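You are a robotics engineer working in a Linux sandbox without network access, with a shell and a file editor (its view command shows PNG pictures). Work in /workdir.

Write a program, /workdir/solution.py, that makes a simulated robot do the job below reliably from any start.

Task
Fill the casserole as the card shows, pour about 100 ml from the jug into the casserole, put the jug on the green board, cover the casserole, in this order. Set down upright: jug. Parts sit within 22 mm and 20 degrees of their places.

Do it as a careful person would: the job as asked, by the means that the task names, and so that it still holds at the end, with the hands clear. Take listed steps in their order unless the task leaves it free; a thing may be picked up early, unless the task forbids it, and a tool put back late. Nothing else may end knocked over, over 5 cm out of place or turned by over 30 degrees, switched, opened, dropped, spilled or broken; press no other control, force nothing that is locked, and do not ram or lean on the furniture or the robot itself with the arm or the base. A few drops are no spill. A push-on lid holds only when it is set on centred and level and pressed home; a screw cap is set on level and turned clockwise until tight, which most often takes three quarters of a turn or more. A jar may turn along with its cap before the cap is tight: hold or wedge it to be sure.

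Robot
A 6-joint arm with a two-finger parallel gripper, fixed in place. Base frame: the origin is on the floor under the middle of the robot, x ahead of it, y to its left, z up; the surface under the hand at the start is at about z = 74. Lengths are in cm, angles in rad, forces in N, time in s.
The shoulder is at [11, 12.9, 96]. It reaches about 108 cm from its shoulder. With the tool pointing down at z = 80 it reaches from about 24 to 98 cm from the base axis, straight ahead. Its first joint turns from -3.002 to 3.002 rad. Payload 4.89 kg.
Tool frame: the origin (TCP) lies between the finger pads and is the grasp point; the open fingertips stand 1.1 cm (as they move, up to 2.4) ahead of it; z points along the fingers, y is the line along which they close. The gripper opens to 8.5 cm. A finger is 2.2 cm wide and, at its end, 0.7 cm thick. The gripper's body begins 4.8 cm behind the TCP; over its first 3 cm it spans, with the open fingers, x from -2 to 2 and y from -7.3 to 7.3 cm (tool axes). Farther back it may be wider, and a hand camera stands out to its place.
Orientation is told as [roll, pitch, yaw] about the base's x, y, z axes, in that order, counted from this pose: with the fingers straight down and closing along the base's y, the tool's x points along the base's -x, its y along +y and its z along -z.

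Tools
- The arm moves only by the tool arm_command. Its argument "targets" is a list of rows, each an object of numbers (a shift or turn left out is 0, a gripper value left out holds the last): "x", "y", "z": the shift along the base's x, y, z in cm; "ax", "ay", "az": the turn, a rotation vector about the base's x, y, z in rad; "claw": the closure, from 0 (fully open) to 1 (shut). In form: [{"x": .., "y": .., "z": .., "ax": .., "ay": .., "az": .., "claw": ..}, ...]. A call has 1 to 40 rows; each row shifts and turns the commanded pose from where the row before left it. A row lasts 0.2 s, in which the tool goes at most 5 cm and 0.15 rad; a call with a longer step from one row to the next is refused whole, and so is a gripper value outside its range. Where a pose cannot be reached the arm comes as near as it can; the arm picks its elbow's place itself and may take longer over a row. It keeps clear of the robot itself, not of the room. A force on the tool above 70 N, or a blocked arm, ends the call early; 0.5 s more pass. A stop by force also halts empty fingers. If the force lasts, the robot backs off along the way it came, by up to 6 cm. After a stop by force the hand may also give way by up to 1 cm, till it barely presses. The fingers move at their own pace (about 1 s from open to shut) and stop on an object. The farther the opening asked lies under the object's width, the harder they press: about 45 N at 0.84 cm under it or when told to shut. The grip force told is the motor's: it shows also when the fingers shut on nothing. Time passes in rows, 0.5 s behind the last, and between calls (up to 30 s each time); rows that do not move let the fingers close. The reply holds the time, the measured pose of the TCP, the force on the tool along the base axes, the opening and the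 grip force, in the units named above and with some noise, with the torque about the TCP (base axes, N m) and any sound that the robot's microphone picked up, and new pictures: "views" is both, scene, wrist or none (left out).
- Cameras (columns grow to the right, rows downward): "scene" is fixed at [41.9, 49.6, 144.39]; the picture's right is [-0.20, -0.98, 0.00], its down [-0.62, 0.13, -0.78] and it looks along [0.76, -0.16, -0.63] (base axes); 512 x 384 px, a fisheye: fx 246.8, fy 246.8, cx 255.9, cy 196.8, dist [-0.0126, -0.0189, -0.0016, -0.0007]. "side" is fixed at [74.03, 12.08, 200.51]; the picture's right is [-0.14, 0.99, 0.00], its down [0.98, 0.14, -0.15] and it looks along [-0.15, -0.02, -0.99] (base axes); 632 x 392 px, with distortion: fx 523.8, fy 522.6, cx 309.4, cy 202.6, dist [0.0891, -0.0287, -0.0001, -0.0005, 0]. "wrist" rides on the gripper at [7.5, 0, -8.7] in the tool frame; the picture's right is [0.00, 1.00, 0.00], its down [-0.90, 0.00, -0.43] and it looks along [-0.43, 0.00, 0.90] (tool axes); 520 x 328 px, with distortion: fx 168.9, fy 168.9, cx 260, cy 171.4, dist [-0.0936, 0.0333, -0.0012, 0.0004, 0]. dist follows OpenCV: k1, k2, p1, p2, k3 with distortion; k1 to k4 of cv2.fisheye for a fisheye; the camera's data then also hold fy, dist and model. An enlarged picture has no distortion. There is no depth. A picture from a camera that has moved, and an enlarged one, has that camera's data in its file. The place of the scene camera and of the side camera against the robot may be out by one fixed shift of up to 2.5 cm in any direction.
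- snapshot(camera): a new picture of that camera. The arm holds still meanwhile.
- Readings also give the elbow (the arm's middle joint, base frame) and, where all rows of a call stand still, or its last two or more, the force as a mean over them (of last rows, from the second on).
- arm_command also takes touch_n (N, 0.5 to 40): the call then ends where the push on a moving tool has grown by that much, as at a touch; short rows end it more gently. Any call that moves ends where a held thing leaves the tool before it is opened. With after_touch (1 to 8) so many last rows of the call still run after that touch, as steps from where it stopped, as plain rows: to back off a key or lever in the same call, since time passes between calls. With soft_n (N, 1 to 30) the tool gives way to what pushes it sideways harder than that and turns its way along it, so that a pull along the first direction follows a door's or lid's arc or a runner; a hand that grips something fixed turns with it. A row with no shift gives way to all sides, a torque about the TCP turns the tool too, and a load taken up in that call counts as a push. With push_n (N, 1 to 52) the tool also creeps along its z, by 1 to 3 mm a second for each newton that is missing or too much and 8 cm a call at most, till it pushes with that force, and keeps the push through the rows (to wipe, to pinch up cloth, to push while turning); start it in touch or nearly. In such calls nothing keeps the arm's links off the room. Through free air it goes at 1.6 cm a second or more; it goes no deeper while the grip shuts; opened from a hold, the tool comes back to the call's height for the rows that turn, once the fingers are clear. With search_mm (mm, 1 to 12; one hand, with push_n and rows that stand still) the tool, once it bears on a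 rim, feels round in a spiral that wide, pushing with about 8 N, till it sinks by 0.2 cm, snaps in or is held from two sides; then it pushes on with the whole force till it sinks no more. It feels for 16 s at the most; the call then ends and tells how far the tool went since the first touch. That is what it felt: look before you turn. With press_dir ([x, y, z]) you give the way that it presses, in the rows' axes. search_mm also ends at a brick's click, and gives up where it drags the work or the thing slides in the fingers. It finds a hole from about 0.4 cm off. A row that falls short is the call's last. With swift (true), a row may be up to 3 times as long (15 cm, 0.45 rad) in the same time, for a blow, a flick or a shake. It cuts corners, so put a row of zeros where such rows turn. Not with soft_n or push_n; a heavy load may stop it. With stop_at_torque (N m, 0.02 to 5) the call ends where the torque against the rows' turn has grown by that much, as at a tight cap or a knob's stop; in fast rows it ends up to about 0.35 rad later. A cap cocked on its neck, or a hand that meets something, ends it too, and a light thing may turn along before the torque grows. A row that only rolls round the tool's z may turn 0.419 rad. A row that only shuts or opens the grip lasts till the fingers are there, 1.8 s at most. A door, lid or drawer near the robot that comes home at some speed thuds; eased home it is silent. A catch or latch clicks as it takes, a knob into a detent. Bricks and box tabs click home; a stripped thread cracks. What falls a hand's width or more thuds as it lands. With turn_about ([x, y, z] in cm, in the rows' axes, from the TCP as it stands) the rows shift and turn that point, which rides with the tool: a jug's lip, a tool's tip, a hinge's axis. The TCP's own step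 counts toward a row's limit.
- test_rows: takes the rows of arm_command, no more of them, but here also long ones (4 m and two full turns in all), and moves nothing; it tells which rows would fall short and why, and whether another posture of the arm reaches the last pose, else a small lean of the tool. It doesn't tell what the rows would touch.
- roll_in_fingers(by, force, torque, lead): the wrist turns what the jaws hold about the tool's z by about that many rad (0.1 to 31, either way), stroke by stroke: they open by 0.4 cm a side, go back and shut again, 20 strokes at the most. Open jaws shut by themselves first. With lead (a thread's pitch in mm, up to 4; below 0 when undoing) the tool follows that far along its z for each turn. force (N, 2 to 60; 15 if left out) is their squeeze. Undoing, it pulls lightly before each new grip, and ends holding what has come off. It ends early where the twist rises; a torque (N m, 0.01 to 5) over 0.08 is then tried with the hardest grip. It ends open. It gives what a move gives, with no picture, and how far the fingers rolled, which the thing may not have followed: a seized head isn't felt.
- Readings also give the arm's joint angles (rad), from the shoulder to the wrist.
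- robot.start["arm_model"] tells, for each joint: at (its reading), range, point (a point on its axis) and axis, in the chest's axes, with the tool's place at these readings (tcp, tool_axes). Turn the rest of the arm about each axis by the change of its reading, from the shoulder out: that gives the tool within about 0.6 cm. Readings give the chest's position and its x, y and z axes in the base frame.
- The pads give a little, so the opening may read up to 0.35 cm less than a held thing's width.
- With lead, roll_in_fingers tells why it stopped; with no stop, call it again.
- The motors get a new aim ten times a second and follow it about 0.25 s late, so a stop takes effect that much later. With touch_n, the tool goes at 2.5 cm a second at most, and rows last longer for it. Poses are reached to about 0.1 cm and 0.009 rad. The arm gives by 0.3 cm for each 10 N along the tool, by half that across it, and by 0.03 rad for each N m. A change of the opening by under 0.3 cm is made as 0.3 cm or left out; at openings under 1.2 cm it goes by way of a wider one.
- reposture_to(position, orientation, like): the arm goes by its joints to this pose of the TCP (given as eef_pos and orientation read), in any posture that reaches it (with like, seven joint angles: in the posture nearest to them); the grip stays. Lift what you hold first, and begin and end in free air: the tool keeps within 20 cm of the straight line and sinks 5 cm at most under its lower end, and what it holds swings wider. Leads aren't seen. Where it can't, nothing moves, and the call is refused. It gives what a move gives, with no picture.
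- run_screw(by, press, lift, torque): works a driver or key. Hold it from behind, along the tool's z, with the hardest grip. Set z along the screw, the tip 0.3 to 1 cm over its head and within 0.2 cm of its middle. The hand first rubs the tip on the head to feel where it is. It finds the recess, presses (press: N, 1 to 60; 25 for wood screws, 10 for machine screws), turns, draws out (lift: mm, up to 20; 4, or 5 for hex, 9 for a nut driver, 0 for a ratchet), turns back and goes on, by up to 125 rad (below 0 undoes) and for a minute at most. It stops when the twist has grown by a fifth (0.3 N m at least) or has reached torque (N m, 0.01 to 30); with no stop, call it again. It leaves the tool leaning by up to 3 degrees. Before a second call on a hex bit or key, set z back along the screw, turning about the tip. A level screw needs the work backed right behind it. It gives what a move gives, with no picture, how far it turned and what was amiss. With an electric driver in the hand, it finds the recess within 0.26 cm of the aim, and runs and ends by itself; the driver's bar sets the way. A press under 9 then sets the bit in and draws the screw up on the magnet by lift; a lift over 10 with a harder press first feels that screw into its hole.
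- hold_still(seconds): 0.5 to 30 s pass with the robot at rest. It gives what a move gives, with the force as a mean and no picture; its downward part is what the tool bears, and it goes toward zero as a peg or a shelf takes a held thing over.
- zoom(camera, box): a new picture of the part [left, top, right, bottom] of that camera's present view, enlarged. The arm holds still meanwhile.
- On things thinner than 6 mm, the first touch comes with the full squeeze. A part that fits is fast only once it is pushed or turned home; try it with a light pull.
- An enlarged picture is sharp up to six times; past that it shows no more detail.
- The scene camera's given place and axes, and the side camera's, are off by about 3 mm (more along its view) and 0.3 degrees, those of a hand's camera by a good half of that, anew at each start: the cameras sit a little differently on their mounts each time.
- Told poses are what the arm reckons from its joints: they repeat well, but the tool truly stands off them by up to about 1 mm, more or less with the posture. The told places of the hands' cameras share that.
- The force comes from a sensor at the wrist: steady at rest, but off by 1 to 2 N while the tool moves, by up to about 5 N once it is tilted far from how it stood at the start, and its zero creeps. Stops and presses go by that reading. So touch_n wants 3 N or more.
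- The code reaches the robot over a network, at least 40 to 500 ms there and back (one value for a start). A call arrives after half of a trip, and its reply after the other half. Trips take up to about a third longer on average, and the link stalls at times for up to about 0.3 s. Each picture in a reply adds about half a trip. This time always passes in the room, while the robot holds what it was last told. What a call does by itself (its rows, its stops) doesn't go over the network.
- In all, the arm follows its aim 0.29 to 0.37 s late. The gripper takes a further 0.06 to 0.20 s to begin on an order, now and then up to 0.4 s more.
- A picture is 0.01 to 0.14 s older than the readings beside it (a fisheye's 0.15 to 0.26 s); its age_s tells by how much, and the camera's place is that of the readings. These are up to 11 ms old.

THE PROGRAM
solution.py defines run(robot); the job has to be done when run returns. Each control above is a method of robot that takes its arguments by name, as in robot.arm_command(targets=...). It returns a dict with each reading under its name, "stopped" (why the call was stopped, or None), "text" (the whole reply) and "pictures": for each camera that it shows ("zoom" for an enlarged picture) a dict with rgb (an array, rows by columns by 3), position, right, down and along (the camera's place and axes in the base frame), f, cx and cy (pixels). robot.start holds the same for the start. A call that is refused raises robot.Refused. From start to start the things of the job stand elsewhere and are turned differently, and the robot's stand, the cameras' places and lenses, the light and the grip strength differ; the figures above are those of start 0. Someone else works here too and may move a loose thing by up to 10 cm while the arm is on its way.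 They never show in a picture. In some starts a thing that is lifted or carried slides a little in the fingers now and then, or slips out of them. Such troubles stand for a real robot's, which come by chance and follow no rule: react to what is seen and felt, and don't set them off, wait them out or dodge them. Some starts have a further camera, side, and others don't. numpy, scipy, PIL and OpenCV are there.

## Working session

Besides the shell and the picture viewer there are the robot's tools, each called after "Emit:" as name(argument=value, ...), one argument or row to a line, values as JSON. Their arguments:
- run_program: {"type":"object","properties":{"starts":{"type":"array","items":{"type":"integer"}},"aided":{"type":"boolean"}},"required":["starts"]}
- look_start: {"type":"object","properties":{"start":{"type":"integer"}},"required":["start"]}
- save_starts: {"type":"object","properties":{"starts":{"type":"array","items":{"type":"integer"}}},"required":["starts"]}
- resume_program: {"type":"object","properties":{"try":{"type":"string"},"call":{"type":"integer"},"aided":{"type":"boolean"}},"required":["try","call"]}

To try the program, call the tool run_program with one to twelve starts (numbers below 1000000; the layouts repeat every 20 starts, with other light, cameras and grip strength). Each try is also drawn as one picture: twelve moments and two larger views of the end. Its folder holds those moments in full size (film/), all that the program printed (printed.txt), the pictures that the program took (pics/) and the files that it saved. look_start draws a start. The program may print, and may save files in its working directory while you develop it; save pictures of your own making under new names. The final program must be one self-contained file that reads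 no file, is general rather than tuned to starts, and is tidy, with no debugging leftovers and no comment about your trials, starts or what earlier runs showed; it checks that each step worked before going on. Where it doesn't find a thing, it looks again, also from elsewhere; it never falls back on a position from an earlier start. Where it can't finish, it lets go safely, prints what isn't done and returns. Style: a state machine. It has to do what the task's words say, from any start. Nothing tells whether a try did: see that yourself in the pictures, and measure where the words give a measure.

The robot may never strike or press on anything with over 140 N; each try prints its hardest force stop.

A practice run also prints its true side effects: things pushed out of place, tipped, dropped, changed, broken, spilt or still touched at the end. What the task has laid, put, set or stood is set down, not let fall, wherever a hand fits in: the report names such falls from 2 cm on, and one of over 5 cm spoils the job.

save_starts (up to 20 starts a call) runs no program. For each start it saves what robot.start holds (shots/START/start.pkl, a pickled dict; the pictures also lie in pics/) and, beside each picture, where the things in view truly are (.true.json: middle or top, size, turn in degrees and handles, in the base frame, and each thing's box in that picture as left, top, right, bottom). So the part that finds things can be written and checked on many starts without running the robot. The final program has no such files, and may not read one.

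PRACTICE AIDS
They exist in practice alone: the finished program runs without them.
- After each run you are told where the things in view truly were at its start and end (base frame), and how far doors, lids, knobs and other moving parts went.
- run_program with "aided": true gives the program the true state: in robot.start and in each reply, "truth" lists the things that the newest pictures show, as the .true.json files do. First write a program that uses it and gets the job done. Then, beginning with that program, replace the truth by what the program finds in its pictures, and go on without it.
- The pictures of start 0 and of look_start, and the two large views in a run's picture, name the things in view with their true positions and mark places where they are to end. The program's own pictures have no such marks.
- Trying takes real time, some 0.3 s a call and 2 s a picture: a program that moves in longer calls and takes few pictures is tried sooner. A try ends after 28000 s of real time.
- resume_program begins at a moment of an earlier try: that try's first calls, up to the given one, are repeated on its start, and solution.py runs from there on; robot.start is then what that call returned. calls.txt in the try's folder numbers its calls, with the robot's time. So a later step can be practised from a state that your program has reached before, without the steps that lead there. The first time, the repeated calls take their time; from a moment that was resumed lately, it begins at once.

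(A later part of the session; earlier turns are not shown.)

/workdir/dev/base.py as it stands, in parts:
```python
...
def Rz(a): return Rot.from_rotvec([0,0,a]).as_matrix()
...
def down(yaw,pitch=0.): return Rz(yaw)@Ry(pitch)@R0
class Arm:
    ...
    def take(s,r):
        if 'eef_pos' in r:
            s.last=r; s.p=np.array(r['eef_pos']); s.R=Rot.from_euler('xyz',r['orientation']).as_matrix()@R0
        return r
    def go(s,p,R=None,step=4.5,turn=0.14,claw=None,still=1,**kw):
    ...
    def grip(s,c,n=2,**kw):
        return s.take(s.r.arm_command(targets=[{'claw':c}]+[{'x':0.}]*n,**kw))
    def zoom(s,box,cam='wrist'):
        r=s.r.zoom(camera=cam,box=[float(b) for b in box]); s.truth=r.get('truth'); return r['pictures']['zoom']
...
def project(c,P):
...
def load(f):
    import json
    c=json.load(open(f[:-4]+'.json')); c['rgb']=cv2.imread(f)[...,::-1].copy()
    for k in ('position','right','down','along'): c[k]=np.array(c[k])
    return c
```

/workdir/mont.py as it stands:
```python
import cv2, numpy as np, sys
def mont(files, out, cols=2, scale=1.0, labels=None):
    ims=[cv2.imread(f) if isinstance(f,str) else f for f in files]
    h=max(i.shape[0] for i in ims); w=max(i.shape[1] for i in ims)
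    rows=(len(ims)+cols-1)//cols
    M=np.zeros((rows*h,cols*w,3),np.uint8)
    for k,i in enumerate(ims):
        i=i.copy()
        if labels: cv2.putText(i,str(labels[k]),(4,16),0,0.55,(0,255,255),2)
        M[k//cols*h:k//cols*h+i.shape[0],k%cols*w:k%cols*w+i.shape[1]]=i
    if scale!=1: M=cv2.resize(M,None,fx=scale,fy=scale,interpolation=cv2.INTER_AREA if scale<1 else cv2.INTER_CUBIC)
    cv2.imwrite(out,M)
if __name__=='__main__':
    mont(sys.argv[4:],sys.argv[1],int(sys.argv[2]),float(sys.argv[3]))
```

View /workdir/v/a.png

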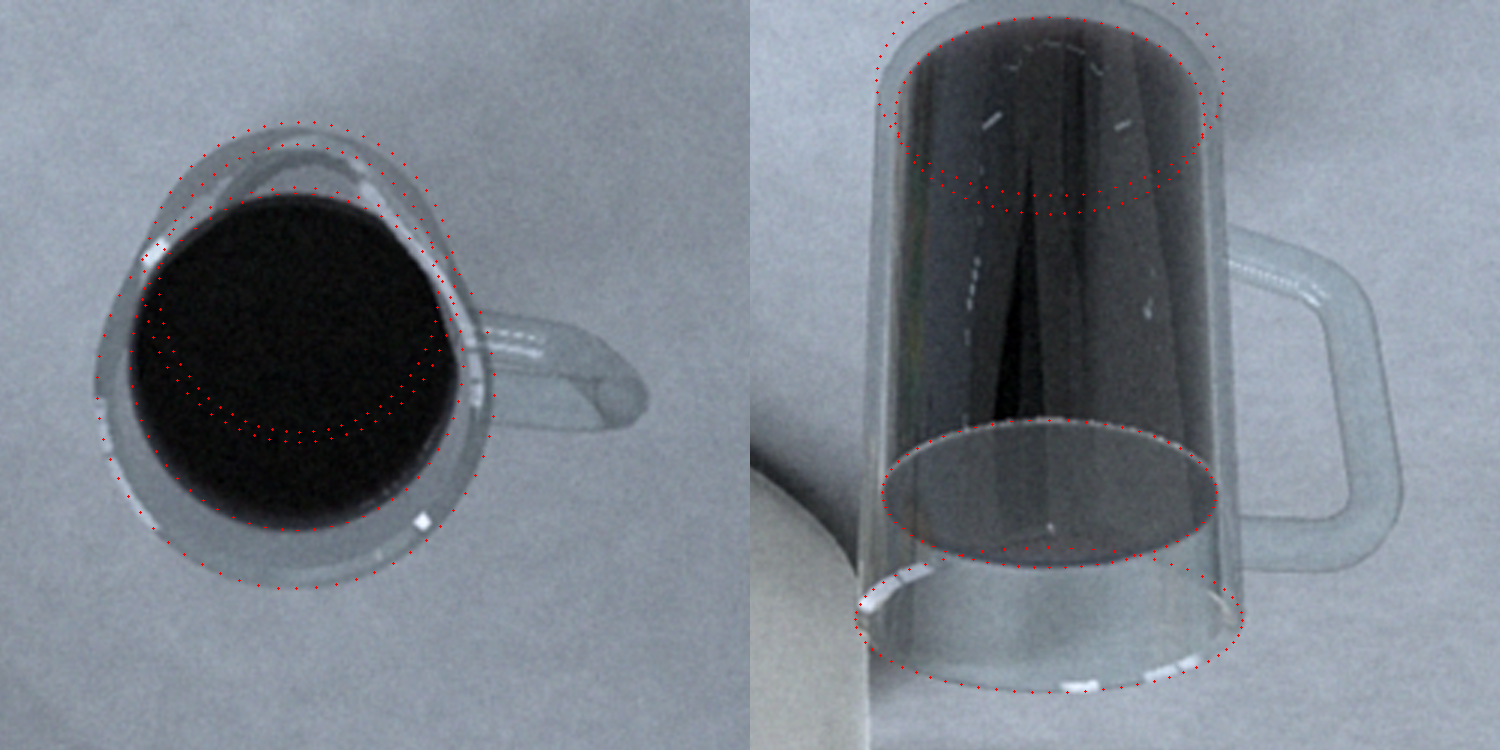

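```bash
cd /workdir; cat > dev/e3.py <<'E'
def tip(w): return 1.1+0.925*(np.sqrt(5.715**2-(3.76-(8.5-w)/2)**2)-4.304)
def wrap(a,p=2*np.pi): return (a+p/2)%p-p/2
def run(robot):
    np.set_printoptions(precision=2,suppress=True,linewidth=200)
    a=Arm(robot); T=robot.start['truth']; data=[]
    cam=robot.start['pictures']['wrist']; off=a.R.T@(cam['position']-a.p); ax=a.R.T@np.array([cam['right'],cam['down'],cam['along']]).T
    def zat(P,half,tag):
        c=dict(cam); c['position']=a.p+a.R@off; c['right'],c['down'],c['along']=(a.R@ax).T
        u=project(c,P); z=a.zoom([u[0]-half,u[1]-half*.63,u[0]+half,u[1]+half*.63]); data.append((tag,z,a.truth,a.p,a.R,a.last['grip_width'])); return z
    pot=[t for t in T if t['name']=='casserole'][0]
    c=np.array(pot['centre'][:2]); py=np.radians(pot['yaw']); M=Rz(py)[:2,:2]
    by=lambda n:[(np.array(t['centre'][:2]),np.radians(t['yaw'])) for t in T if t['name']==n]
    beef=by('seared beef joint'); ch=by('carrot chunk'); po=by('potato half'); sh=by('peeled shallot'); ro=by('carrot round')
    ex=ch[3][0]-ch[0][0]; ex/=np.linalg.norm(ex); mid=(ch[3][0]+ch[0][0])/2; s=(mid-ro[0][0])@ex
    ro.append((ro[0][0]+2*s*ex,0)); herb=(ro[0][0]+s*ex,np.arctan2(ex[1],ex[0])+np.pi/2)
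    ring=lambda d:(8.8*np.array([np.cos(np.radians(d)),np.sin(np.radians(d))]),np.radians(d))
    jobs=[('beef',beef[0],((0,3.2),0),5.0,3.8,0,True),('beef',beef[1],((0,-3.2),0),5.0,3.8,0,True)]
    jobs+=[('chunk',ch[i],ring(120+30*i),3.0,2.8,0,False) for i in range(5)]
    jobs+=[('potato',po[i],ring(60-30*i),3.2,2.5,0,True) for i in range(5)]
    jobs+=[('shallot',sh[i],ring(90-180*i),3.1,3.3,0,False) for i in range(2)]
    jobs+=[('round',ro[0],((2.2,3.2),0),3.7,1.2,3.8,False),('round',ro[1],((-2.3,-3.2),0),3.7,1.2,3.8,False),('herb',herb,((1.9,-3.2),np.radians(40)),1.7,1.0,3.8,True)]
    a.go(np.r_[c,106],down(py+np.pi/2)); zat(np.r_[c,78],140,'pot')
    floor=None
    for w in (8.5,5,3,0):
        if w==8.5: a.go(np.r_[c,80],down(py+np.pi/2))
        a.grip(1-w/8.52); r=a.go(np.r_[c,74],step=0.3,touch_n=3,still=0); print('touch',w,a.p,r['ft_force'],a.p[2]-tip(w)); floor=a.p[2]-tip(w); a.go(np.r_[c,78.5])
    a.go(np.r_[c,92])
    for kind,(p,y),(q,qy),w,h,up,ori in jobs:
        az=np.arctan2(p[1],p[0]); y=az+wrap(y-az,np.pi) if ori else az
        lean=-0.2 if np.hypot(*p)>94 else 0
        z=74.8+(1.0 if kind=='beef' else 0.5 if kind in('chunk','shallot') else 0.25)
        R=down(y,lean); z+=1.1*abs(np.sin(lean)); P=np.r_[p,z]-R[:,2]*tip(w)-R[:,2]*0
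        P[:2]+=R[:2,2]*0.8
        a.go(np.r_[P[:2]*0.98,90],R,claw=1-(w+1.8)/8.52); a.go(P+[0,0,7.5]); zat(np.r_[p,76],90,kind+'_hover')
        r=a.go(P,step=3); f0=r['ft_force']
        r=a.grip(1-(w-0.45)/8.52); print(kind,'grip',r['grip_width'],r['gripper_force'],f0,r['ft_force'],'err',a.p-P)
        r=a.go(np.r_[P[:2],90]); print('   lifted',r['grip_width'],r['gripper_force'],r['ft_force'],r['stopped']); zat(a.p+a.R[:,2]*1,90,kind+'_held')
        Q=c+M@np.array(q); azq=np.arctan2(Q[1],Q[0]); y2=azq+wrap(qy+py-azq,np.pi)
        D=Rz(y2-y); P2=np.r_[Q,floor+up]+D@(P-np.r_[p,74.8])
        a.go(np.r_[P2[:2],90],D@R); r=a.go(P2+[0,0,1.0],step=3); f0=r['ft_force']
        r=a.go(P2+[0,0,-0.6],step=0.2,touch_n=3,still=0); print('   down',a.p-P2,f0,r['ft_force'],r['grip_width'],r['t'])
        r=a.grip(1-(r['grip_width']+0.7)/8.52); print('   open',r['grip_width'],r['ft_force'])
        a.go(np.r_[P2[:2],90]); zat(np.r_[Q,77],130,kind+'_placed')
    a.go(np.r_[c,104],down(py+np.pi/2),claw=0); zat(np.r_[c,78],110,'end')
    pickle.dump(data,open('data.pkl','wb'))
E
cat dev/base.py dev/e3.py > solution.py
```

```text
(no output)
```

Emit:
run_program(
  starts=[0],
  aided=true,
)

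```text
start 0: the program ran to its end; ended at 477 s after 239 calls; force stops 0; side effects: none; picture: runs/005_start0/film.png
truly, at the start (base frame, cm): casserole middle [69.1, 12.6, 78.3], turned -93.0 degrees; seared beef joint middle [66.6, -20.4, 76.7], turned 19.0 degrees; seared beef joint middle [79.1, -16.9, 76.7], turned 13.0 degrees; carrot chunk middle [70.8, -46.9, 76.2], turned 73.0 degrees; carrot chunk middle [76.9, -45.2, 76.2], turned 19.0 degrees; carrot chunk middle [83.1, -43.5, 76.2], turned 159.0 degrees; carrot chunk middle [89.2, -41.8, 76.2], turned 68.0 degrees; carrot chunk middle [69.1, -40.9, 76.2], turned 61.0 degrees; potato half middle [67.4, -34.8, 76.0], turned 107.0 degrees; potato half middle [73.5, -33.1, 76.0], turned -163.0 degrees; potato half middle [79.7, -31.4, 76.0], turned 131.0 degrees; potato half middle [85.9, -29.6, 76.0], turned 52.0 degrees; potato half middle [87.6, -35.7, 76.0], turned 122.0 degrees; peeled shallot middle [75.2, -39.1, 76.4], turned 22.0 degrees; peeled shallot middle [81.4, -37.4, 76.4], turned 103.0 degrees; carrot round middle [65.6, -28.3, 75.4], turned 129.0 degrees
truly, at the end (base frame, cm): casserole middle [69.1, 12.6, 78.3], turned -93.0 degrees; seared beef joint middle [72.5, 12.4, 76.4], turned 87.0 degrees; seared beef joint middle [65.9, 12.6, 76.4], turned 87.0 degrees; carrot chunk middle [76.9, 16.6, 75.9], turned 133.0 degrees; carrot chunk middle [74.0, 20.0, 75.9], turned 106.0 degrees; carrot chunk middle [69.6, 21.4, 75.9], turned -86.0 degrees; carrot chunk middle [65.3, 20.5, 75.9], turned 28.0 degrees; carrot chunk middle [61.7, 17.5, 75.9], turned 59.0 degrees; potato half middle [76.5, 7.7, 75.8], turned 147.0 degrees; potato half middle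 [73.4, 4.6, 75.8], turned 118.0 degrees; potato half middle [68.8, 3.6, 75.8], turned -92.0 degrees; potato half middle [64.3, 5.1, 75.8], turned 57.0 degrees; potato half middle [61.4, 8.5, 75.8], turned -151.0 degrees; peeled shallot middle [77.9, 12.1, 76.2], turned 46.0 degrees; peeled shallot middle [60.4, 13.0, 76.2], turned 125.0 degrees; carrot round middle [72.2, 10.2, 78.9], turned -121.0 degrees
STOP stopped in row 7: the force on the tool changed by as much as was asked; the commanded pose now lies on the row's line, as far along as the tool got
   down [-0.01 -0.01  0.05] [-0.4, 0.2, -0.2] [0.3, 0.0, 0.4] 3.12 315.2
   open 3.83 [0.1, 0.0, 0.0]
potato grip 3.16 13.7 [0.3, -0.4, -0.5] [0.3, -0.3, -0.4] err [ 0.01 -0.    0.05]
   lifted 3.16 14.1 [-0.1, 0.1, -1.4] None
STOP stopped in row 3: the force on the tool changed by as much as was asked; the commanded pose now lies on the row's line, as far along as the tool got
   down [0.07 0.04 0.78] [1.4, 2.1, 1.7] [0.5, 0.8, 0.1] 3.16 341.1
   open 3.83 [3.8, 2.9, -0.4]
shallot grip 2.89 6.3 [0.1, 0.1, 0.0] [0.2, 0.0, 0.6] err [ 0.05 -0.05  0.01]
   lifted 2.89 6.8 [0.1, 0.7, -0.8] None
STOP stopped in row 8: the force on the tool changed by as much as was asked; the commanded pose now lies on the row's line, as far along as the tool got
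   down [-0.01  0.05  0.01] [-0.5, 0.1, -0.1] [0.0, 0.2, 0.3] 2.89 366.1
   open 3.6 [0.1, 0.2, 0.3]
shallot grip 2.92 6.1 [0.0, 0.3, -0.3] [0.3, 0.1, 0.1] err [-0.03  0.01  0.04]
   lifted 2.92 6.3 [0.2, 0.2, -0.9] None
STOP stopped in row 7: the force on the tool changed by as much as was asked; the commanded pose now lies on the row's line, as far along as the tool got
   down [0.05 0.02 0.05] [0.4, 0.1, -0.1] [0.1, 0.3, 0.6] 2.92 391.8
   open 3.64 [0.4, 0.4, 0.5]
round grip 3.6 12.4 [0.0, -0.1, 0.2] [0.0, 0.2, 0.4] err [-0.06  0.02  0.03]
   lifted 3.6 12.1 [0.3, 0.4, -1.1] None
STOP stopped in row 7: the force on the tool changed by as much as was asked; the commanded pose now lies on the row's line, as far along as the tool got
   down [ 0.01 -0.03  0.03] [0.1, 0.2, -0.1] [-0.1, 0.1, 1.0] 3.6 417.0
   open 4.32 [-0.1, 0.0, -0.1]
round grip 3.64 15.3 [0.4, 0.1, 0.1] [0.3, -0.2, 0.5] err [0.1  0.04 0.03]
   lifted 3.64 15.6 [0.3, 0.1, -0.7] None
STOP stopped in row 7: the force on the tool changed by as much as was asked; the commanded pose now lies on the row's line, as far along as the tool got
   down [ 0.03 -0.    0.04] [0.1, 0.0, 0.3] [0.3, 0.4, -0.2] 3.64 442.5
   open 4.36 [0.1, 0.0, -0.2]
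herb grip 1.68 19.0 [0.5, 0.1, 0.1] [0.4, 0.4, -0.1] err [-0.01  0.03 -0.01]
   lifted 1.68 19.1 [0.0, 0.4, -0.3] None
STOP stopped in row 8: the force on the tool changed by as much as was asked; the commanded pose now lies on the row's line, as far along as the tool got
   down [-0.02 -0.08 -0.05] [0.5, 0.3, 0.1] [0.3, 0.7, 1.5] 1.68 469.1
   open 2.41 [0.1, 0.6, 0.1]
```

```bash
cd /workdir; grep -v STOP runs/005_start0/printed.txt | head -52; sed -n 1,30p runs/005_start0/calls.txt | cut -c1-100| tr '\n' ';'; python3 -c "
from mont import *
import pickle
D=pickle.load(open('runs/005_start0/data.pkl','rb'))
b=lambda p:p['rgb'][...,::-1]
L={}
for d in D: L[d[0]]=b(d[1])
ks=['beef_hover','beef_held','chunk_hover','chunk_held','potato_hover','potato_held','shallot_hover','shallot_held','round_held','herb_hover','herb_held','end']
mont([L[k] for k in ks],'v/a.png',3,1.0,ks)
"
```

```text
touch 8.5 [69.14 12.59 75.62] [-0.1, 0.1, 0.9] 74.52008500032655
touch 5 [69.05 12.59 76.63] [-0.2, 0.5, 1.2] 74.56256886825003
touch 3 [69.16 12.58 76.87] [-0.1, 0.3, 0.7] 74.54803388905131
touch 0 [69.04 12.59 76.92] [-0.3, -0.3, 0.1] 74.53429150657381
beef grip 4.8 9.2 [0.0, -0.1, 0.0] [0.2, -0.4, 1.3] err [-0.04  0.01  0.04]
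   lifted 4.8 10.1 [0.1, 0.1, -2.3] None
   down [-0.02 -0.01  0.09] [0.0, 0.0, -1.3] [0.1, 0.1, -1.5] 4.8 53.0
   open 5.49 [0.0, 0.2, 0.2]
beef grip 4.8 9.3 [0.1, 0.2, 0.0] [0.0, 0.0, 0.3] err [0.07 0.02 0.07]
   lifted 4.8 9.2 [0.2, 0.2, -1.7] None
   down [-0.04 -0.04  0.09] [0.1, 0.0, -0.9] [0.0, 0.3, 0.0] 4.8 77.1
   open 5.49 [0.1, 0.4, 0.0]
chunk grip 2.92 12.5 [-0.1, 0.0, 0.0] [0.1, -0.2, 0.2] err [0.   0.02 0.05]
   lifted 2.92 11.8 [0.3, 0.1, -0.6] None
   down [-0.03  0.02  0.07] [-0.1, -0.1, -0.1] [0.0, 0.2, 0.5] 2.92 103.9
   open 3.6 [0.0, 0.4, 0.3]
chunk grip 2.89 11.9 [0.2, -0.2, -0.2] [0.3, 0.1, -0.1] err [ 0.01 -0.02  0.03]
   lifted 2.89 12.3 [-0.1, 0.6, -1.0] None
   down [-0.    0.03  0.02] [0.2, -0.1, -0.2] [-0.1, 0.2, 0.2] 2.89 133.9
   open 3.6 [0.1, 0.3, 0.3]
chunk grip 2.83 7.9 [-0.1, 0.1, -0.3] [0.0, 0.5, -0.1] err [-0.07 -0.02 -0.  ]
   lifted 2.83 6.9 [-0.4, 0.4, -0.6] None
   down [-0.   -0.04  0.  ] [-0.4, 0.0, 0.0] [0.0, 0.4, 0.1] 2.83 161.0
   open 3.56 [-0.1, 0.0, 0.1]
chunk grip 2.92 12.7 [-0.3, 0.2, -0.3] [-0.1, 0.0, -0.2] err [-0.02 -0.02 -0.04]
   lifted 2.92 12.8 [-0.3, 0.3, -0.6] None
   down [ 0.02 -0.    0.65] [-0.1, 0.1, -0.6] [0.3, 0.0, -0.7] 2.92 187.6
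   open 3.64 [1.1, -2.5, -0.4]
chunk grip 2.96 13.6 [-0.3, 0.6, -0.2] [-0.2, 0.4, -0.1] err [ 0.   -0.05  0.03]
   lifted 2.96 14.3 [-0.4, 0.2, -1.3] None
   down [0.   0.05 0.05] [0.1, 0.2, -0.3] [0.2, 0.2, -0.1] 2.96 214.8
   open 3.64 [0.2, 0.1, -0.2]
potato grip 3.12 12.8 [0.0, 0.1, -0.5] [-0.1, 0.3, -0.3] err [-0.01 -0.04  0.04]
   lifted 3.12 12.6 [-0.3, -0.1, -1.3] None
   down [-0.04 -0.01  0.02] [-0.4, -0.2, -0.3] [-0.1, 0.3, -0.6] 3.12 240.1
   open 3.83 [-0.2, 0.0, -0.5]
potato grip 3.12 13.9 [-0.3, 0.0, -0.1] [0.0, 0.1, -0.2] err [-0.03 -0.05  0.02]
   lifted 3.12 13.1 [-0.3, 0.4, -0.9] None
   down [ 0.04 -0.05  0.03] [0.0, 0.1, -0.7] [-0.2, -0.2, -0.2] 3.12 265.3
   open 3.83 [0.1, 0.0, -0.2]
potato grip 3.12 13.7 [0.0, 0.5, -0.5] [-0.2, 0.2, 0.0] err [-0.03 -0.01 -0.02]
   lifted 3.12 13.4 [-0.3, -0.1, -1.0] None
   down [ 0.04 -0.04 -0.03] [-0.3, -0.4, -0.4] [0.2, 0.3, 0.4] 3.12 291.0
   open 3.83 [0.0, 0.2, 0.0]
potato grip 3.12 13.8 [-0.5, 0.3, -0.2] [-0.4, 0.0, 0.1] err [0.01 0.06 0.03]
   lifted 3.12 13.7 [-0.4, 0.1, -1.0] None
   down [-0.01 -0.01  0.05] [-0.4, 0.2, -0.2] [0.3, 0.0, 0.4] 3.12 315.2
   open 3.83 [0.1, 0.0, 0.0]
potato grip 3.16 13.7 [0.3, -0.4, -0.5] [0.3, -0.3, -0.4] err [ 0.01 -0.    0.05]
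   lifted 3.16 14.1 [-0.1, 0.1, -1.4] None
   down [0.07 0.04 0.78] [1.4, 2.1, 1.7] [0.5, 0.8, 0.1] 3.16 341.1
   open 3.83 [3.8, 2.9, -0.4]
1 2.1 s arm_command;2 2.6 s zoom;3 5.3 s arm_command;4 7.0 s arm_command;5 11.5 s arm_command;6 13.0 s arm_command;7 15.2 s arm_command;8 17.9 s arm_command;9 19.3 s arm_command;10 21.5 s arm_command;11 23.9 s arm_command;12 25.4 s arm_command;13 27.5 s arm_command;14 29.9 s arm_command;15 31.4 s arm_command;16 33.6 s arm_command;17 36.5 s arm_command;18 38.2 s arm_command;19 38.6 s zoom;20 40.8 s arm_command;21 42.9 s arm_command;22 44.7 s arm_command;23 45.2 s zoom;24 48.5 s arm_command;25 50.6 s arm_command;26 53.0 s arm_command;27 54.8 s arm_command;28 56.7 s arm_command;29 57.1 s zoom;30 60.8 s arm_command;
```

View /workdir/v/a.png

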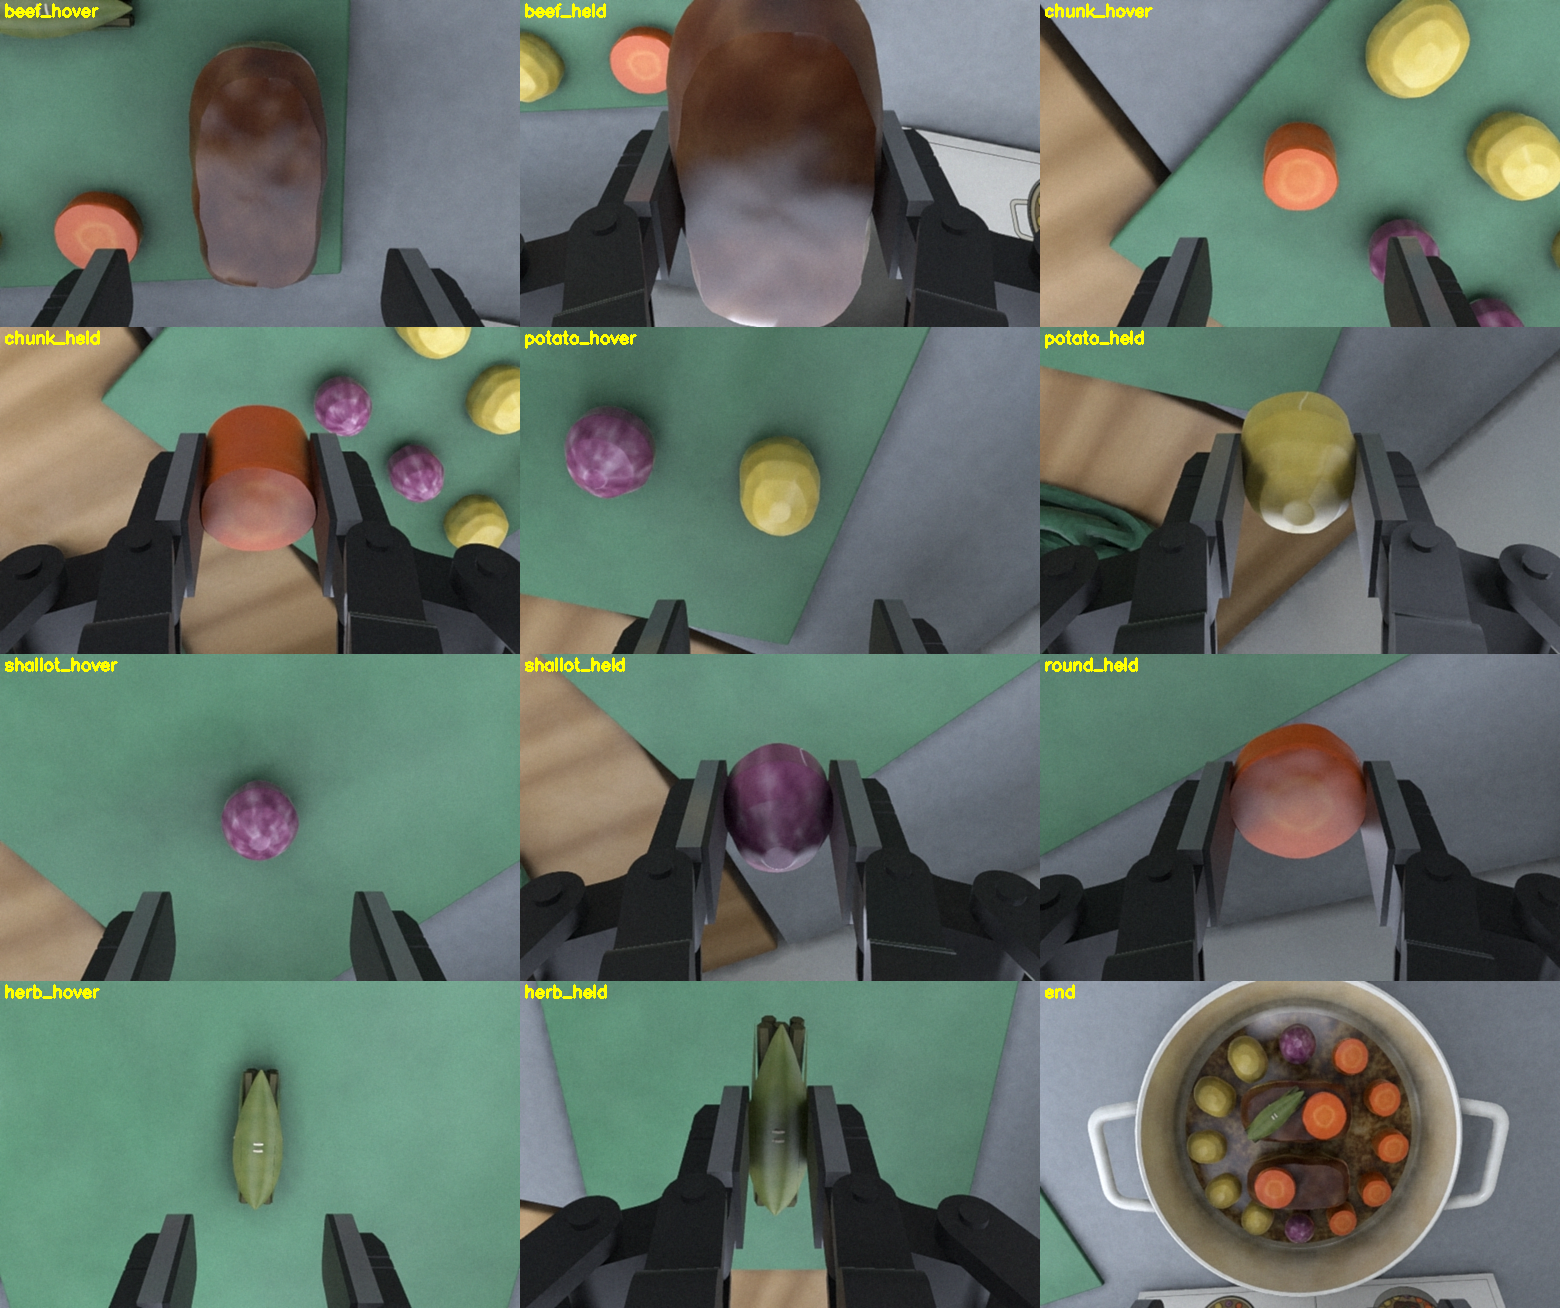

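```bash
cd /workdir; cat > dev/e4.py <<'E'
def tip(w): return 1.1+0.925*(np.sqrt(5.715**2-(3.76-(8.5-w)/2)**2)-4.304)
def run(robot):
    np.set_printoptions(precision=2,suppress=True,linewidth=200)
    a=Arm(robot); data=[]
    cam=robot.start['pictures']['wrist']; off=a.R.T@(cam['position']-a.p); ax=a.R.T@np.array([cam['right'],cam['down'],cam['along']]).T
    def zat(P,half,tag):
        c=dict(cam); c['position']=a.p+a.R@off; c['right'],c['down'],c['along']=(a.R@ax).T
        u=project(c,P); z=a.zoom([u[0]-half,u[1]-half*.63,u[0]+half,u[1]+half*.63]); data.append((tag,z,a.p,a.R,a.last['grip_width'])); return z
    def side(P,half,tag,cam='scene'):
        u=project(robot.start['pictures'][cam],P); z=a.zoom([u[0]-half,u[1]-half*.7,u[0]+half,u[1]+half*.7],cam); data.append((tag,z,a.p,a.R,0))
    def weigh(tag):
        r=robot.hold_still(seconds=3); print(tag,r['ft_force'],r['moment'],r['grip_width'],r['gripper_force'],[k for k in r if 'sound' in k or 'hear' in k])
    try:
        J=np.array([50.72,29.74]); hy=np.arctan2(4.8,0.5); y=hy-np.pi; f=np.array([np.cos(y),np.sin(y),0]); c=np.array([69.1,12.6])
        a.go([64,50,100],down(0.6)); zat([61,52,77],135,'lid')
        a.go([52,42,92],down(0.6,-0.5)); zat([61,52,77],135,'lid2')
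        a.go([52,35,100],down(y))
        a.go(np.r_[J,92]+7.5*f); zat(np.r_[J,81],80,'jugtop')
        R=down(y,-np.pi/4); G=np.r_[J,79.6]
        a.go(G-R[:,2]*12+[0,0,4],R); a.go(G-R[:,2]*8); zat(np.r_[J,79],100,'jugnear'); weigh('empty')
        r=a.go(G,step=0.5,touch_n=3); print(a.p-G,r['ft_force']); zat(np.r_[J,79],150,'jugin')
        r=a.grip(1-4.4/8.52); print(r['text'])
        r=a.go(G+[0,0,11],step=2); weigh('full'); zat(a.p,150,'jugheld')
        lip=a.p+np.r_[0,0,9-5.6]+2.75*f; L=R.T@(lip-a.p)
        axis=np.array([-f[1],f[0],0])
        def pose(t):
            Rt=Rot.from_rotvec(axis*t).as_matrix()@R; z=max(84.5,82+9*np.cos(t)+2.0*np.cos(t)**3)
            return np.r_[c,z]+1*f-Rt@L,Rt
        a.go(*pose(0),step=2)
        def tilt(t0,t1,rate):
            n=int(np.ceil(abs(t1-t0)/rate)); rows=[]; p,Rr=a.p,a.R
            for t in np.linspace(t0,t1,n+1)[1:]:
                p2,R2=pose(t); rows.append(dict(zip(('x','y','z','ax','ay','az'),map(float,np.r_[p2-p,Rot.from_matrix(R2@Rr.T).as_rotvec()])))); p,Rr=p2,R2
            while rows: r=a.take(robot.arm_command(targets=rows[:40])); rows=rows[40:]
            print(np.degrees(t1).round(),r['text'].replace('\n',' | ')[:330])
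        for t0,deg in ((30,50),(45,62),(58,72),(68,78)):
            tilt(0,np.radians(t0),0.1); tilt(np.radians(t0),np.radians(deg),0.015); side(np.r_[c,84],60,'pour%d'%deg); weigh('tilted'); zat(a.p,150,'tilt%d'%deg)
            tilt(np.radians(deg),0,0.1); weigh('after %d'%deg); zat(a.p,150,'after%d'%deg)
        a.go(G+[0,0,11],step=3); a.go(G+[0,0,1],step=3); r=a.go(G-[0,0,1],step=.2,touch_n=3); print(a.p-G)
        a.grip(0); a.go(G-R[:,2]*10); a.go(a.p+[0,0,10])
        a.go([66.6,-20.4,95],down(np.radians(19))); a.go([66.6,-20.4,77.6]); r=a.grip(1); print(r['grip_width'],r['gripper_force']); a.grip(0.2)
        a.go([66.6,-20.4,88])
        for p,y,z in (((67.4,-34.8),-73,77.4),((75.2,-39.1),0,77.6)):
            a.go(np.r_[p,86],down(np.radians(y)),claw=0.42); a.go(np.r_[p,z]); r=a.grip(1); print(r['grip_width'],r['gripper_force']); a.grip(0.45); a.go(np.r_[p,88])
    finally:
        pickle.dump(data,open('data.pkl','wb'))
E
cat dev/base.py dev/e4.py > solution.py
```

```text
(no output)
```

Emit:
run_program(
  starts=[0],
)

```text
start 0: the program ran to its end; ended at 177 s after 71 calls; force stops 0; side effects: cs shallot broken; picture: runs/006_start0/film.png
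truly, at the start (base frame, cm): casserole middle [69.1, 12.6, 78.3], turned -93.0 degrees; seared beef joint middle [66.6, -20.4, 76.7], turned 19.0 degrees; seared beef joint middle [79.1, -16.9, 76.7], turned 13.0 degrees; carrot chunk middle [70.8, -46.9, 76.2], turned 73.0 degrees; carrot chunk middle [76.9, -45.2, 76.2], turned 19.0 degrees; carrot chunk middle [83.1, -43.5, 76.2], turned 159.0 degrees; carrot chunk middle [89.2, -41.8, 76.2], turned 68.0 degrees; carrot chunk middle [69.1, -40.9, 76.2], turned 61.0 degrees; potato half middle [67.4, -34.8, 76.0], turned 107.0 degrees; potato half middle [73.5, -33.1, 76.0], turned -163.0 degrees; potato half middle [79.7, -31.4, 76.0], turned 131.0 degrees; potato half middle [85.9, -29.6, 76.0], turned 52.0 degrees; potato half middle [87.6, -35.7, 76.0], turned 122.0 degrees; peeled shallot middle [75.2, -39.1, 76.4], turned 22.0 degrees; peeled shallot middle [81.4, -37.4, 76.4], turned 103.0 degrees; carrot round middle [65.6, -28.3, 75.4], turned 129.0 degrees
truly, at the end (base frame, cm): casserole middle [69.1, 12.6, 78.3], turned -93.0 degrees; seared beef joint middle [66.6, -20.4, 76.7], turned 19.0 degrees; seared beef joint middle [79.1, -16.9, 76.7], turned 13.0 degrees; carrot chunk middle [70.8, -46.9, 76.2], turned 73.0 degrees; carrot chunk middle [76.9, -45.2, 76.2], turned 19.0 degrees; carrot chunk middle [83.1, -43.5, 76.2], turned 159.0 degrees; carrot chunk middle [89.2, -41.8, 76.2], turned 68.0 degrees; carrot chunk middle [69.1, -40.9, 76.2], turned 61.0 degrees; potato half middle [67.4, -34.8, 76.0], turned 107.0 degrees; potato half middle [73.5, -33.1, 76.0], turned -163.0 degrees; potato half middle [79.7, -31.4, 76.0], turned 131.0 degrees; potato half middle [85.9, -29.6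, 76.0], turned 52.0 degrees; potato half middle [87.6, -35.7, 76.0], turned 122.0 degrees; peeled shallot middle [75.2, -39.2, 76.4], turned 22.0 degrees; peeled shallot middle [81.4, -37.4, 76.4], turned 103.0 degrees; carrot round middle [65.6, -28.3, 75.4], turned 129.0 degrees
, -3.2] [0.05, -0.05, 0.07] 5.28 36.8 []
58.0 t: 87.9 | eef_pos: [69.45, 15.92, 87.59] | orientation: [0.007, 0.227, -1.672] | ft_force: [0.3, 0.2, -1.8] | moment: [-0.07, 0.03, 0.02] | grip_width: 5.28 | gripper_force: 36.4 | joint angles: [-0.047, 0.492, 0.0, 1.689, 2.203, 1.344, 1.628] | elbow: [26.11, -0.19, 133.49] | joints allow a turn about the tool's z of: [1.396, -
72.0 t: 92.3 | eef_pos: [69.47, 15.64, 86.42] | orientation: [0.0, 0.47, -1.679] | ft_force: [-0.1, 0.5, -1.1] | moment: [-0.14, -0.01, 0.0] | grip_width: 5.28 | gripper_force: 37.1 | joint angles: [-0.14, 0.51, 0.0, 1.749, 2.243, 1.103, 1.534] | elbow: [26.6, -2.2, 133.1] | joints allow a turn about the tool's z of: [1.396, -4.538] 
tilted [-0.3, 0.3, -1.0] [-0.1, -0.03, -0.01] 5.28 36.7 []
0.0 t: 101.4 | eef_pos: [69.28, 14.37, 89.58] | orientation: [-0.007, -0.784, -1.674] | ft_force: [-1.0, -1.3, -2.7] | moment: [0.08, -0.06, 0.1] | grip_width: 5.28 | gripper_force: 36.7 | joint angles: [0.262, 0.693, 0.0, 1.372, 1.716, 2.288, 2.07] | elbow: [32.0, 7.69, 128.69] | joints allow a turn about the tool's z of: [0.873, -
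after 72 [-0.6, -1.7, -2.8] [0.09, -0.03, 0.06] 5.28 36.3 []
68.0 t: 109.5 | eef_pos: [69.39, 15.7, 86.75] | orientation: [0.002, 0.401, -1.672] | ft_force: [0.0, 0.2, -1.6] | moment: [-0.08, 0.01, 0.01] | grip_width: 5.28 | gripper_force: 36.9 | joint angles: [-0.113, 0.501, 0.0, 1.735, 2.234, 1.169, 1.557] | elbow: [26.39, -1.59, 133.3] | joints allow a turn about the tool's z of: [1.396, -4
78.0 t: 112.9 | eef_pos: [69.48, 15.54, 86.52] | orientation: [0.003, 0.574, -1.674] | ft_force: [-0.4, 0.3, -1.0] | moment: [-0.11, -0.04, -0.03] | grip_width: 5.28 | gripper_force: 36.1 | joint angles: [-0.178, 0.517, 0.0, 1.768, 2.241, 0.997, 1.484] | elbow: [26.8, -2.99, 132.9] | joints allow a turn about the tool's z of: [1.571,
tilted [-0.2, 0.2, -1.2] [-0.08, -0.02, -0.01] 5.28 36.6 []
0.0 t: 122.1 | eef_pos: [69.3, 14.31, 89.61] | orientation: [0.002, -0.782, -1.678] | ft_force: [-0.1, -1.1, -2.4] | moment: [0.07, 0.02, 0.0] | grip_width: 5.28 | gripper_force: 36.0 | joint angles: [0.26, 0.689, 0.0, 1.377, 1.728, 2.288, 2.065] | elbow: [31.91, 7.59, 128.8] | joints allow a turn about the tool's z of: [0.873, -5.0
after 78 [-0.5, -1.2, -2.7] [0.05, -0.02, 0.04] 5.28 35.6 []
STOP stopped in row 7: the force on the tool changed by as much as was asked; the commanded pose now lies on the row's line, as far along as the tool got
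[-0.05 -0.02  0.08]
4.64 42.0
3.16 45.1
2.04 45.2
```

```bash
cd /workdir; grep -v -e STOP -e '|' -e chest -e joint -e elbow runs/006_start0/printed.txt | head -30|cut -c1-150; python3 -c "
from mont import *
import pickle
D=pickle.load(open('runs/006_start0/data.pkl','rb'))
b=lambda p:np.clip(p['rgb'][...,::-1]*1.25,0,255).astype(np.uint8)
L={d[0]:b(d[1]) for d in D}
ks=['lid','lid2','jugtop','jugnear','jugin','jugheld','pour62','tilt62','after62','after72','pour78','after78']
mont([L[k][:340] for k in ks],'v/a.png',3,1.0,ks)
"
```

```text
empty [-0.6, -1.5, -0.5] [0.15, -0.05, 0.06] 8.52 0.1 []
[-0.05  0.04  0.04] [-0.7, -1.3, -0.9]
t: 31.4
eef_pos: [50.68, 29.79, 79.65]
orientation: [0.007, -0.787, -1.679]
ft_force: [0.0, -1.6, -0.1]
mean force: [-0.33, -1.67, -0.34]
moment: [0.12, -0.02, 0.06]
grip_width: 5.32
gripper_force: 36.8
full [-0.9, -1.5, -3.7] [0.06, -0.06, 0.06] 5.32 36.9 []
tilted [0.4, -0.2, -2.1] [-0.02, 0.05, 0.02] 5.32 37.1 []
after 50 [-0.9, -1.5, -3.2] [0.11, -0.06, 0.07] 5.32 36.7 []
tilted [-0.3, 0.4, -1.3] [-0.12, -0.03, -0.01] 5.28 36.8 []
after 62 [-0.8, -1.3, -3.2] [0.05, -0.05, 0.07] 5.28 36.8 []
tilted [-0.3, 0.3, -1.0] [-0.1, -0.03, -0.01] 5.28 36.7 []
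after 72 [-0.6, -1.7, -2.8] [0.09, -0.03, 0.06] 5.28 36.3 []
tilted [-0.2, 0.2, -1.2] [-0.08, -0.02, -0.01] 5.28 36.6 []
after 78 [-0.5, -1.2, -2.7] [0.05, -0.02, 0.04] 5.28 35.6 []
[-0.05 -0.02  0.08]
4.64 42.0
3.16 45.1
2.04 45.2
```

View /workdir/v/a.png

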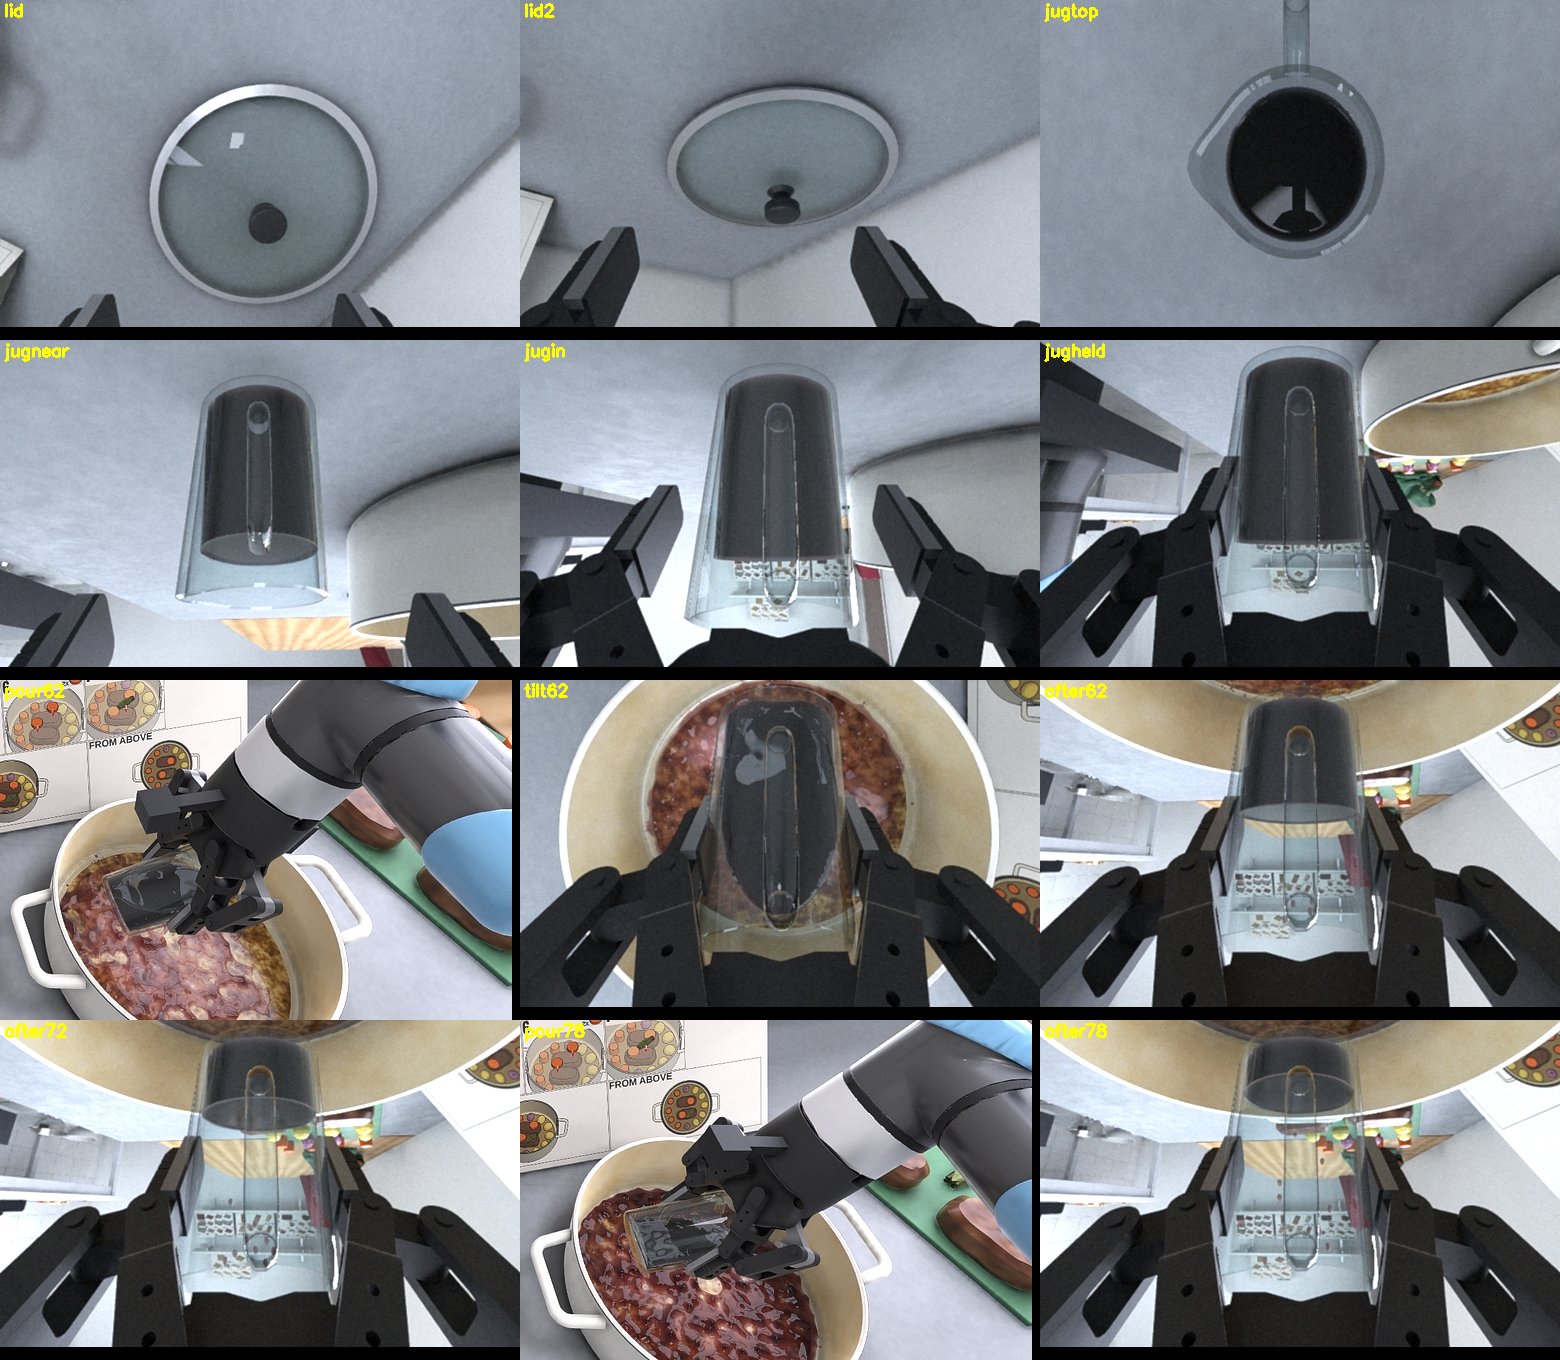

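```bash
cd /workdir; cat > dev/t3.py <<'E'
import sys; sys.path[:0]=['dev','.']
from base import *
from mont import *
from scipy.optimize import least_squares
from scipy.ndimage import map_coordinates, gaussian_filter
np.set_printoptions(precision=2,suppress=True,linewidth=200)
D={d[0]:d for d in pickle.load(open('runs/006_start0/data.pkl','rb'))}
a=np.linspace(0,2*np.pi,720)
def circ(c,x,y,z,r): return project(c,np.c_[x+r*np.cos(a),y+r*np.sin(a),z+0*a])
def ext(u): return np.array([u[:,0].min(),u[:,0].max(),u[:,1].min(),u[:,1].max()])
l1,l2=D['lid'][1],D['lid2'][1]; l0=load('runs/003_start0/pics/020_zoom.png')
def fit(obs,x0):
    s=least_squares(lambda q:np.concatenate([(ext(circ(c,*q))-np.array(e))[np.array(e)>0] for c,e in obs]),x0); print(s.x,s.fun); return s.x
o=fit([(l1,[149,378,83,304]),(l2,[147,379,87,-1]),(l0,[166,430,22,290])],[61,52,75,13])
i=fit([(l1,[159,369,97,298]),(l2,[157,367,99,-1]),(l0,[176,420,36,282])],[61,52,75,12])
k=fit([(l1,[249,287,207,244]),(l2,[245,281,198,224]),(l0,[280,324,165,209])],[61,52,80,1.8])
E={d[0]:d for d in pickle.load(open('runs/005_start0/data.pkl','rb'))}
def show(c,cs,box,s=4):
    im=cv2.resize(np.clip(c['rgb'][...,::-1]*1.4,0,255).astype(np.uint8),None,fx=s,fy=s,interpolation=cv2.INTER_CUBIC)
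    for q in cs:
        for u in circ(c,*q)[::10]: cv2.circle(im,tuple(np.round(u*s+(s-1)/2).astype(int)),1,(0,0,255),-1)
    return im[box[1]*s:box[3]*s,box[0]*s:box[2]*s]
l3=load('runs/003_start0/pics/023_wrist.png'); l4=load('runs/003_start0/pics/024_zoom.png')
ims=[show(l2,[o,i,k],(130,70,400,240),3),show(l4,[o,i,k],(250,60,520,230),3),show(E['pot'][1],[(69.1,12.6,82.5,13),(69.1,12.6,82.5,12.5),(69.1,12.6,74.5,11),(69.1,12.6,81.5,17.2)],(100,0,420,300),3)]
mont([np.vstack(ims[:2]),ims[2]],'v/a.png',2,1)
E
python3 dev/t3.py
```

```text
[64.85 55.75 74.96 13.1 ] [ 0.16 -0.55  0.18 -0.6  -0.53 -0.44  0.27 -0.08  0.9  -0.44 -0.22]
[64.86 55.77 75.14 11.99] [-0.29 -0.78 -1.04 -0.53 -0.56  0.89  0.39  1.04  0.24  0.52  0.12]
[64.92 55.85 79.34  2.02] [-0.9   0.24 -0.33 -0.85 -1.28 -0.44  3.97 -3.69  0.33  1.51 -0.64 -0.  ]
```

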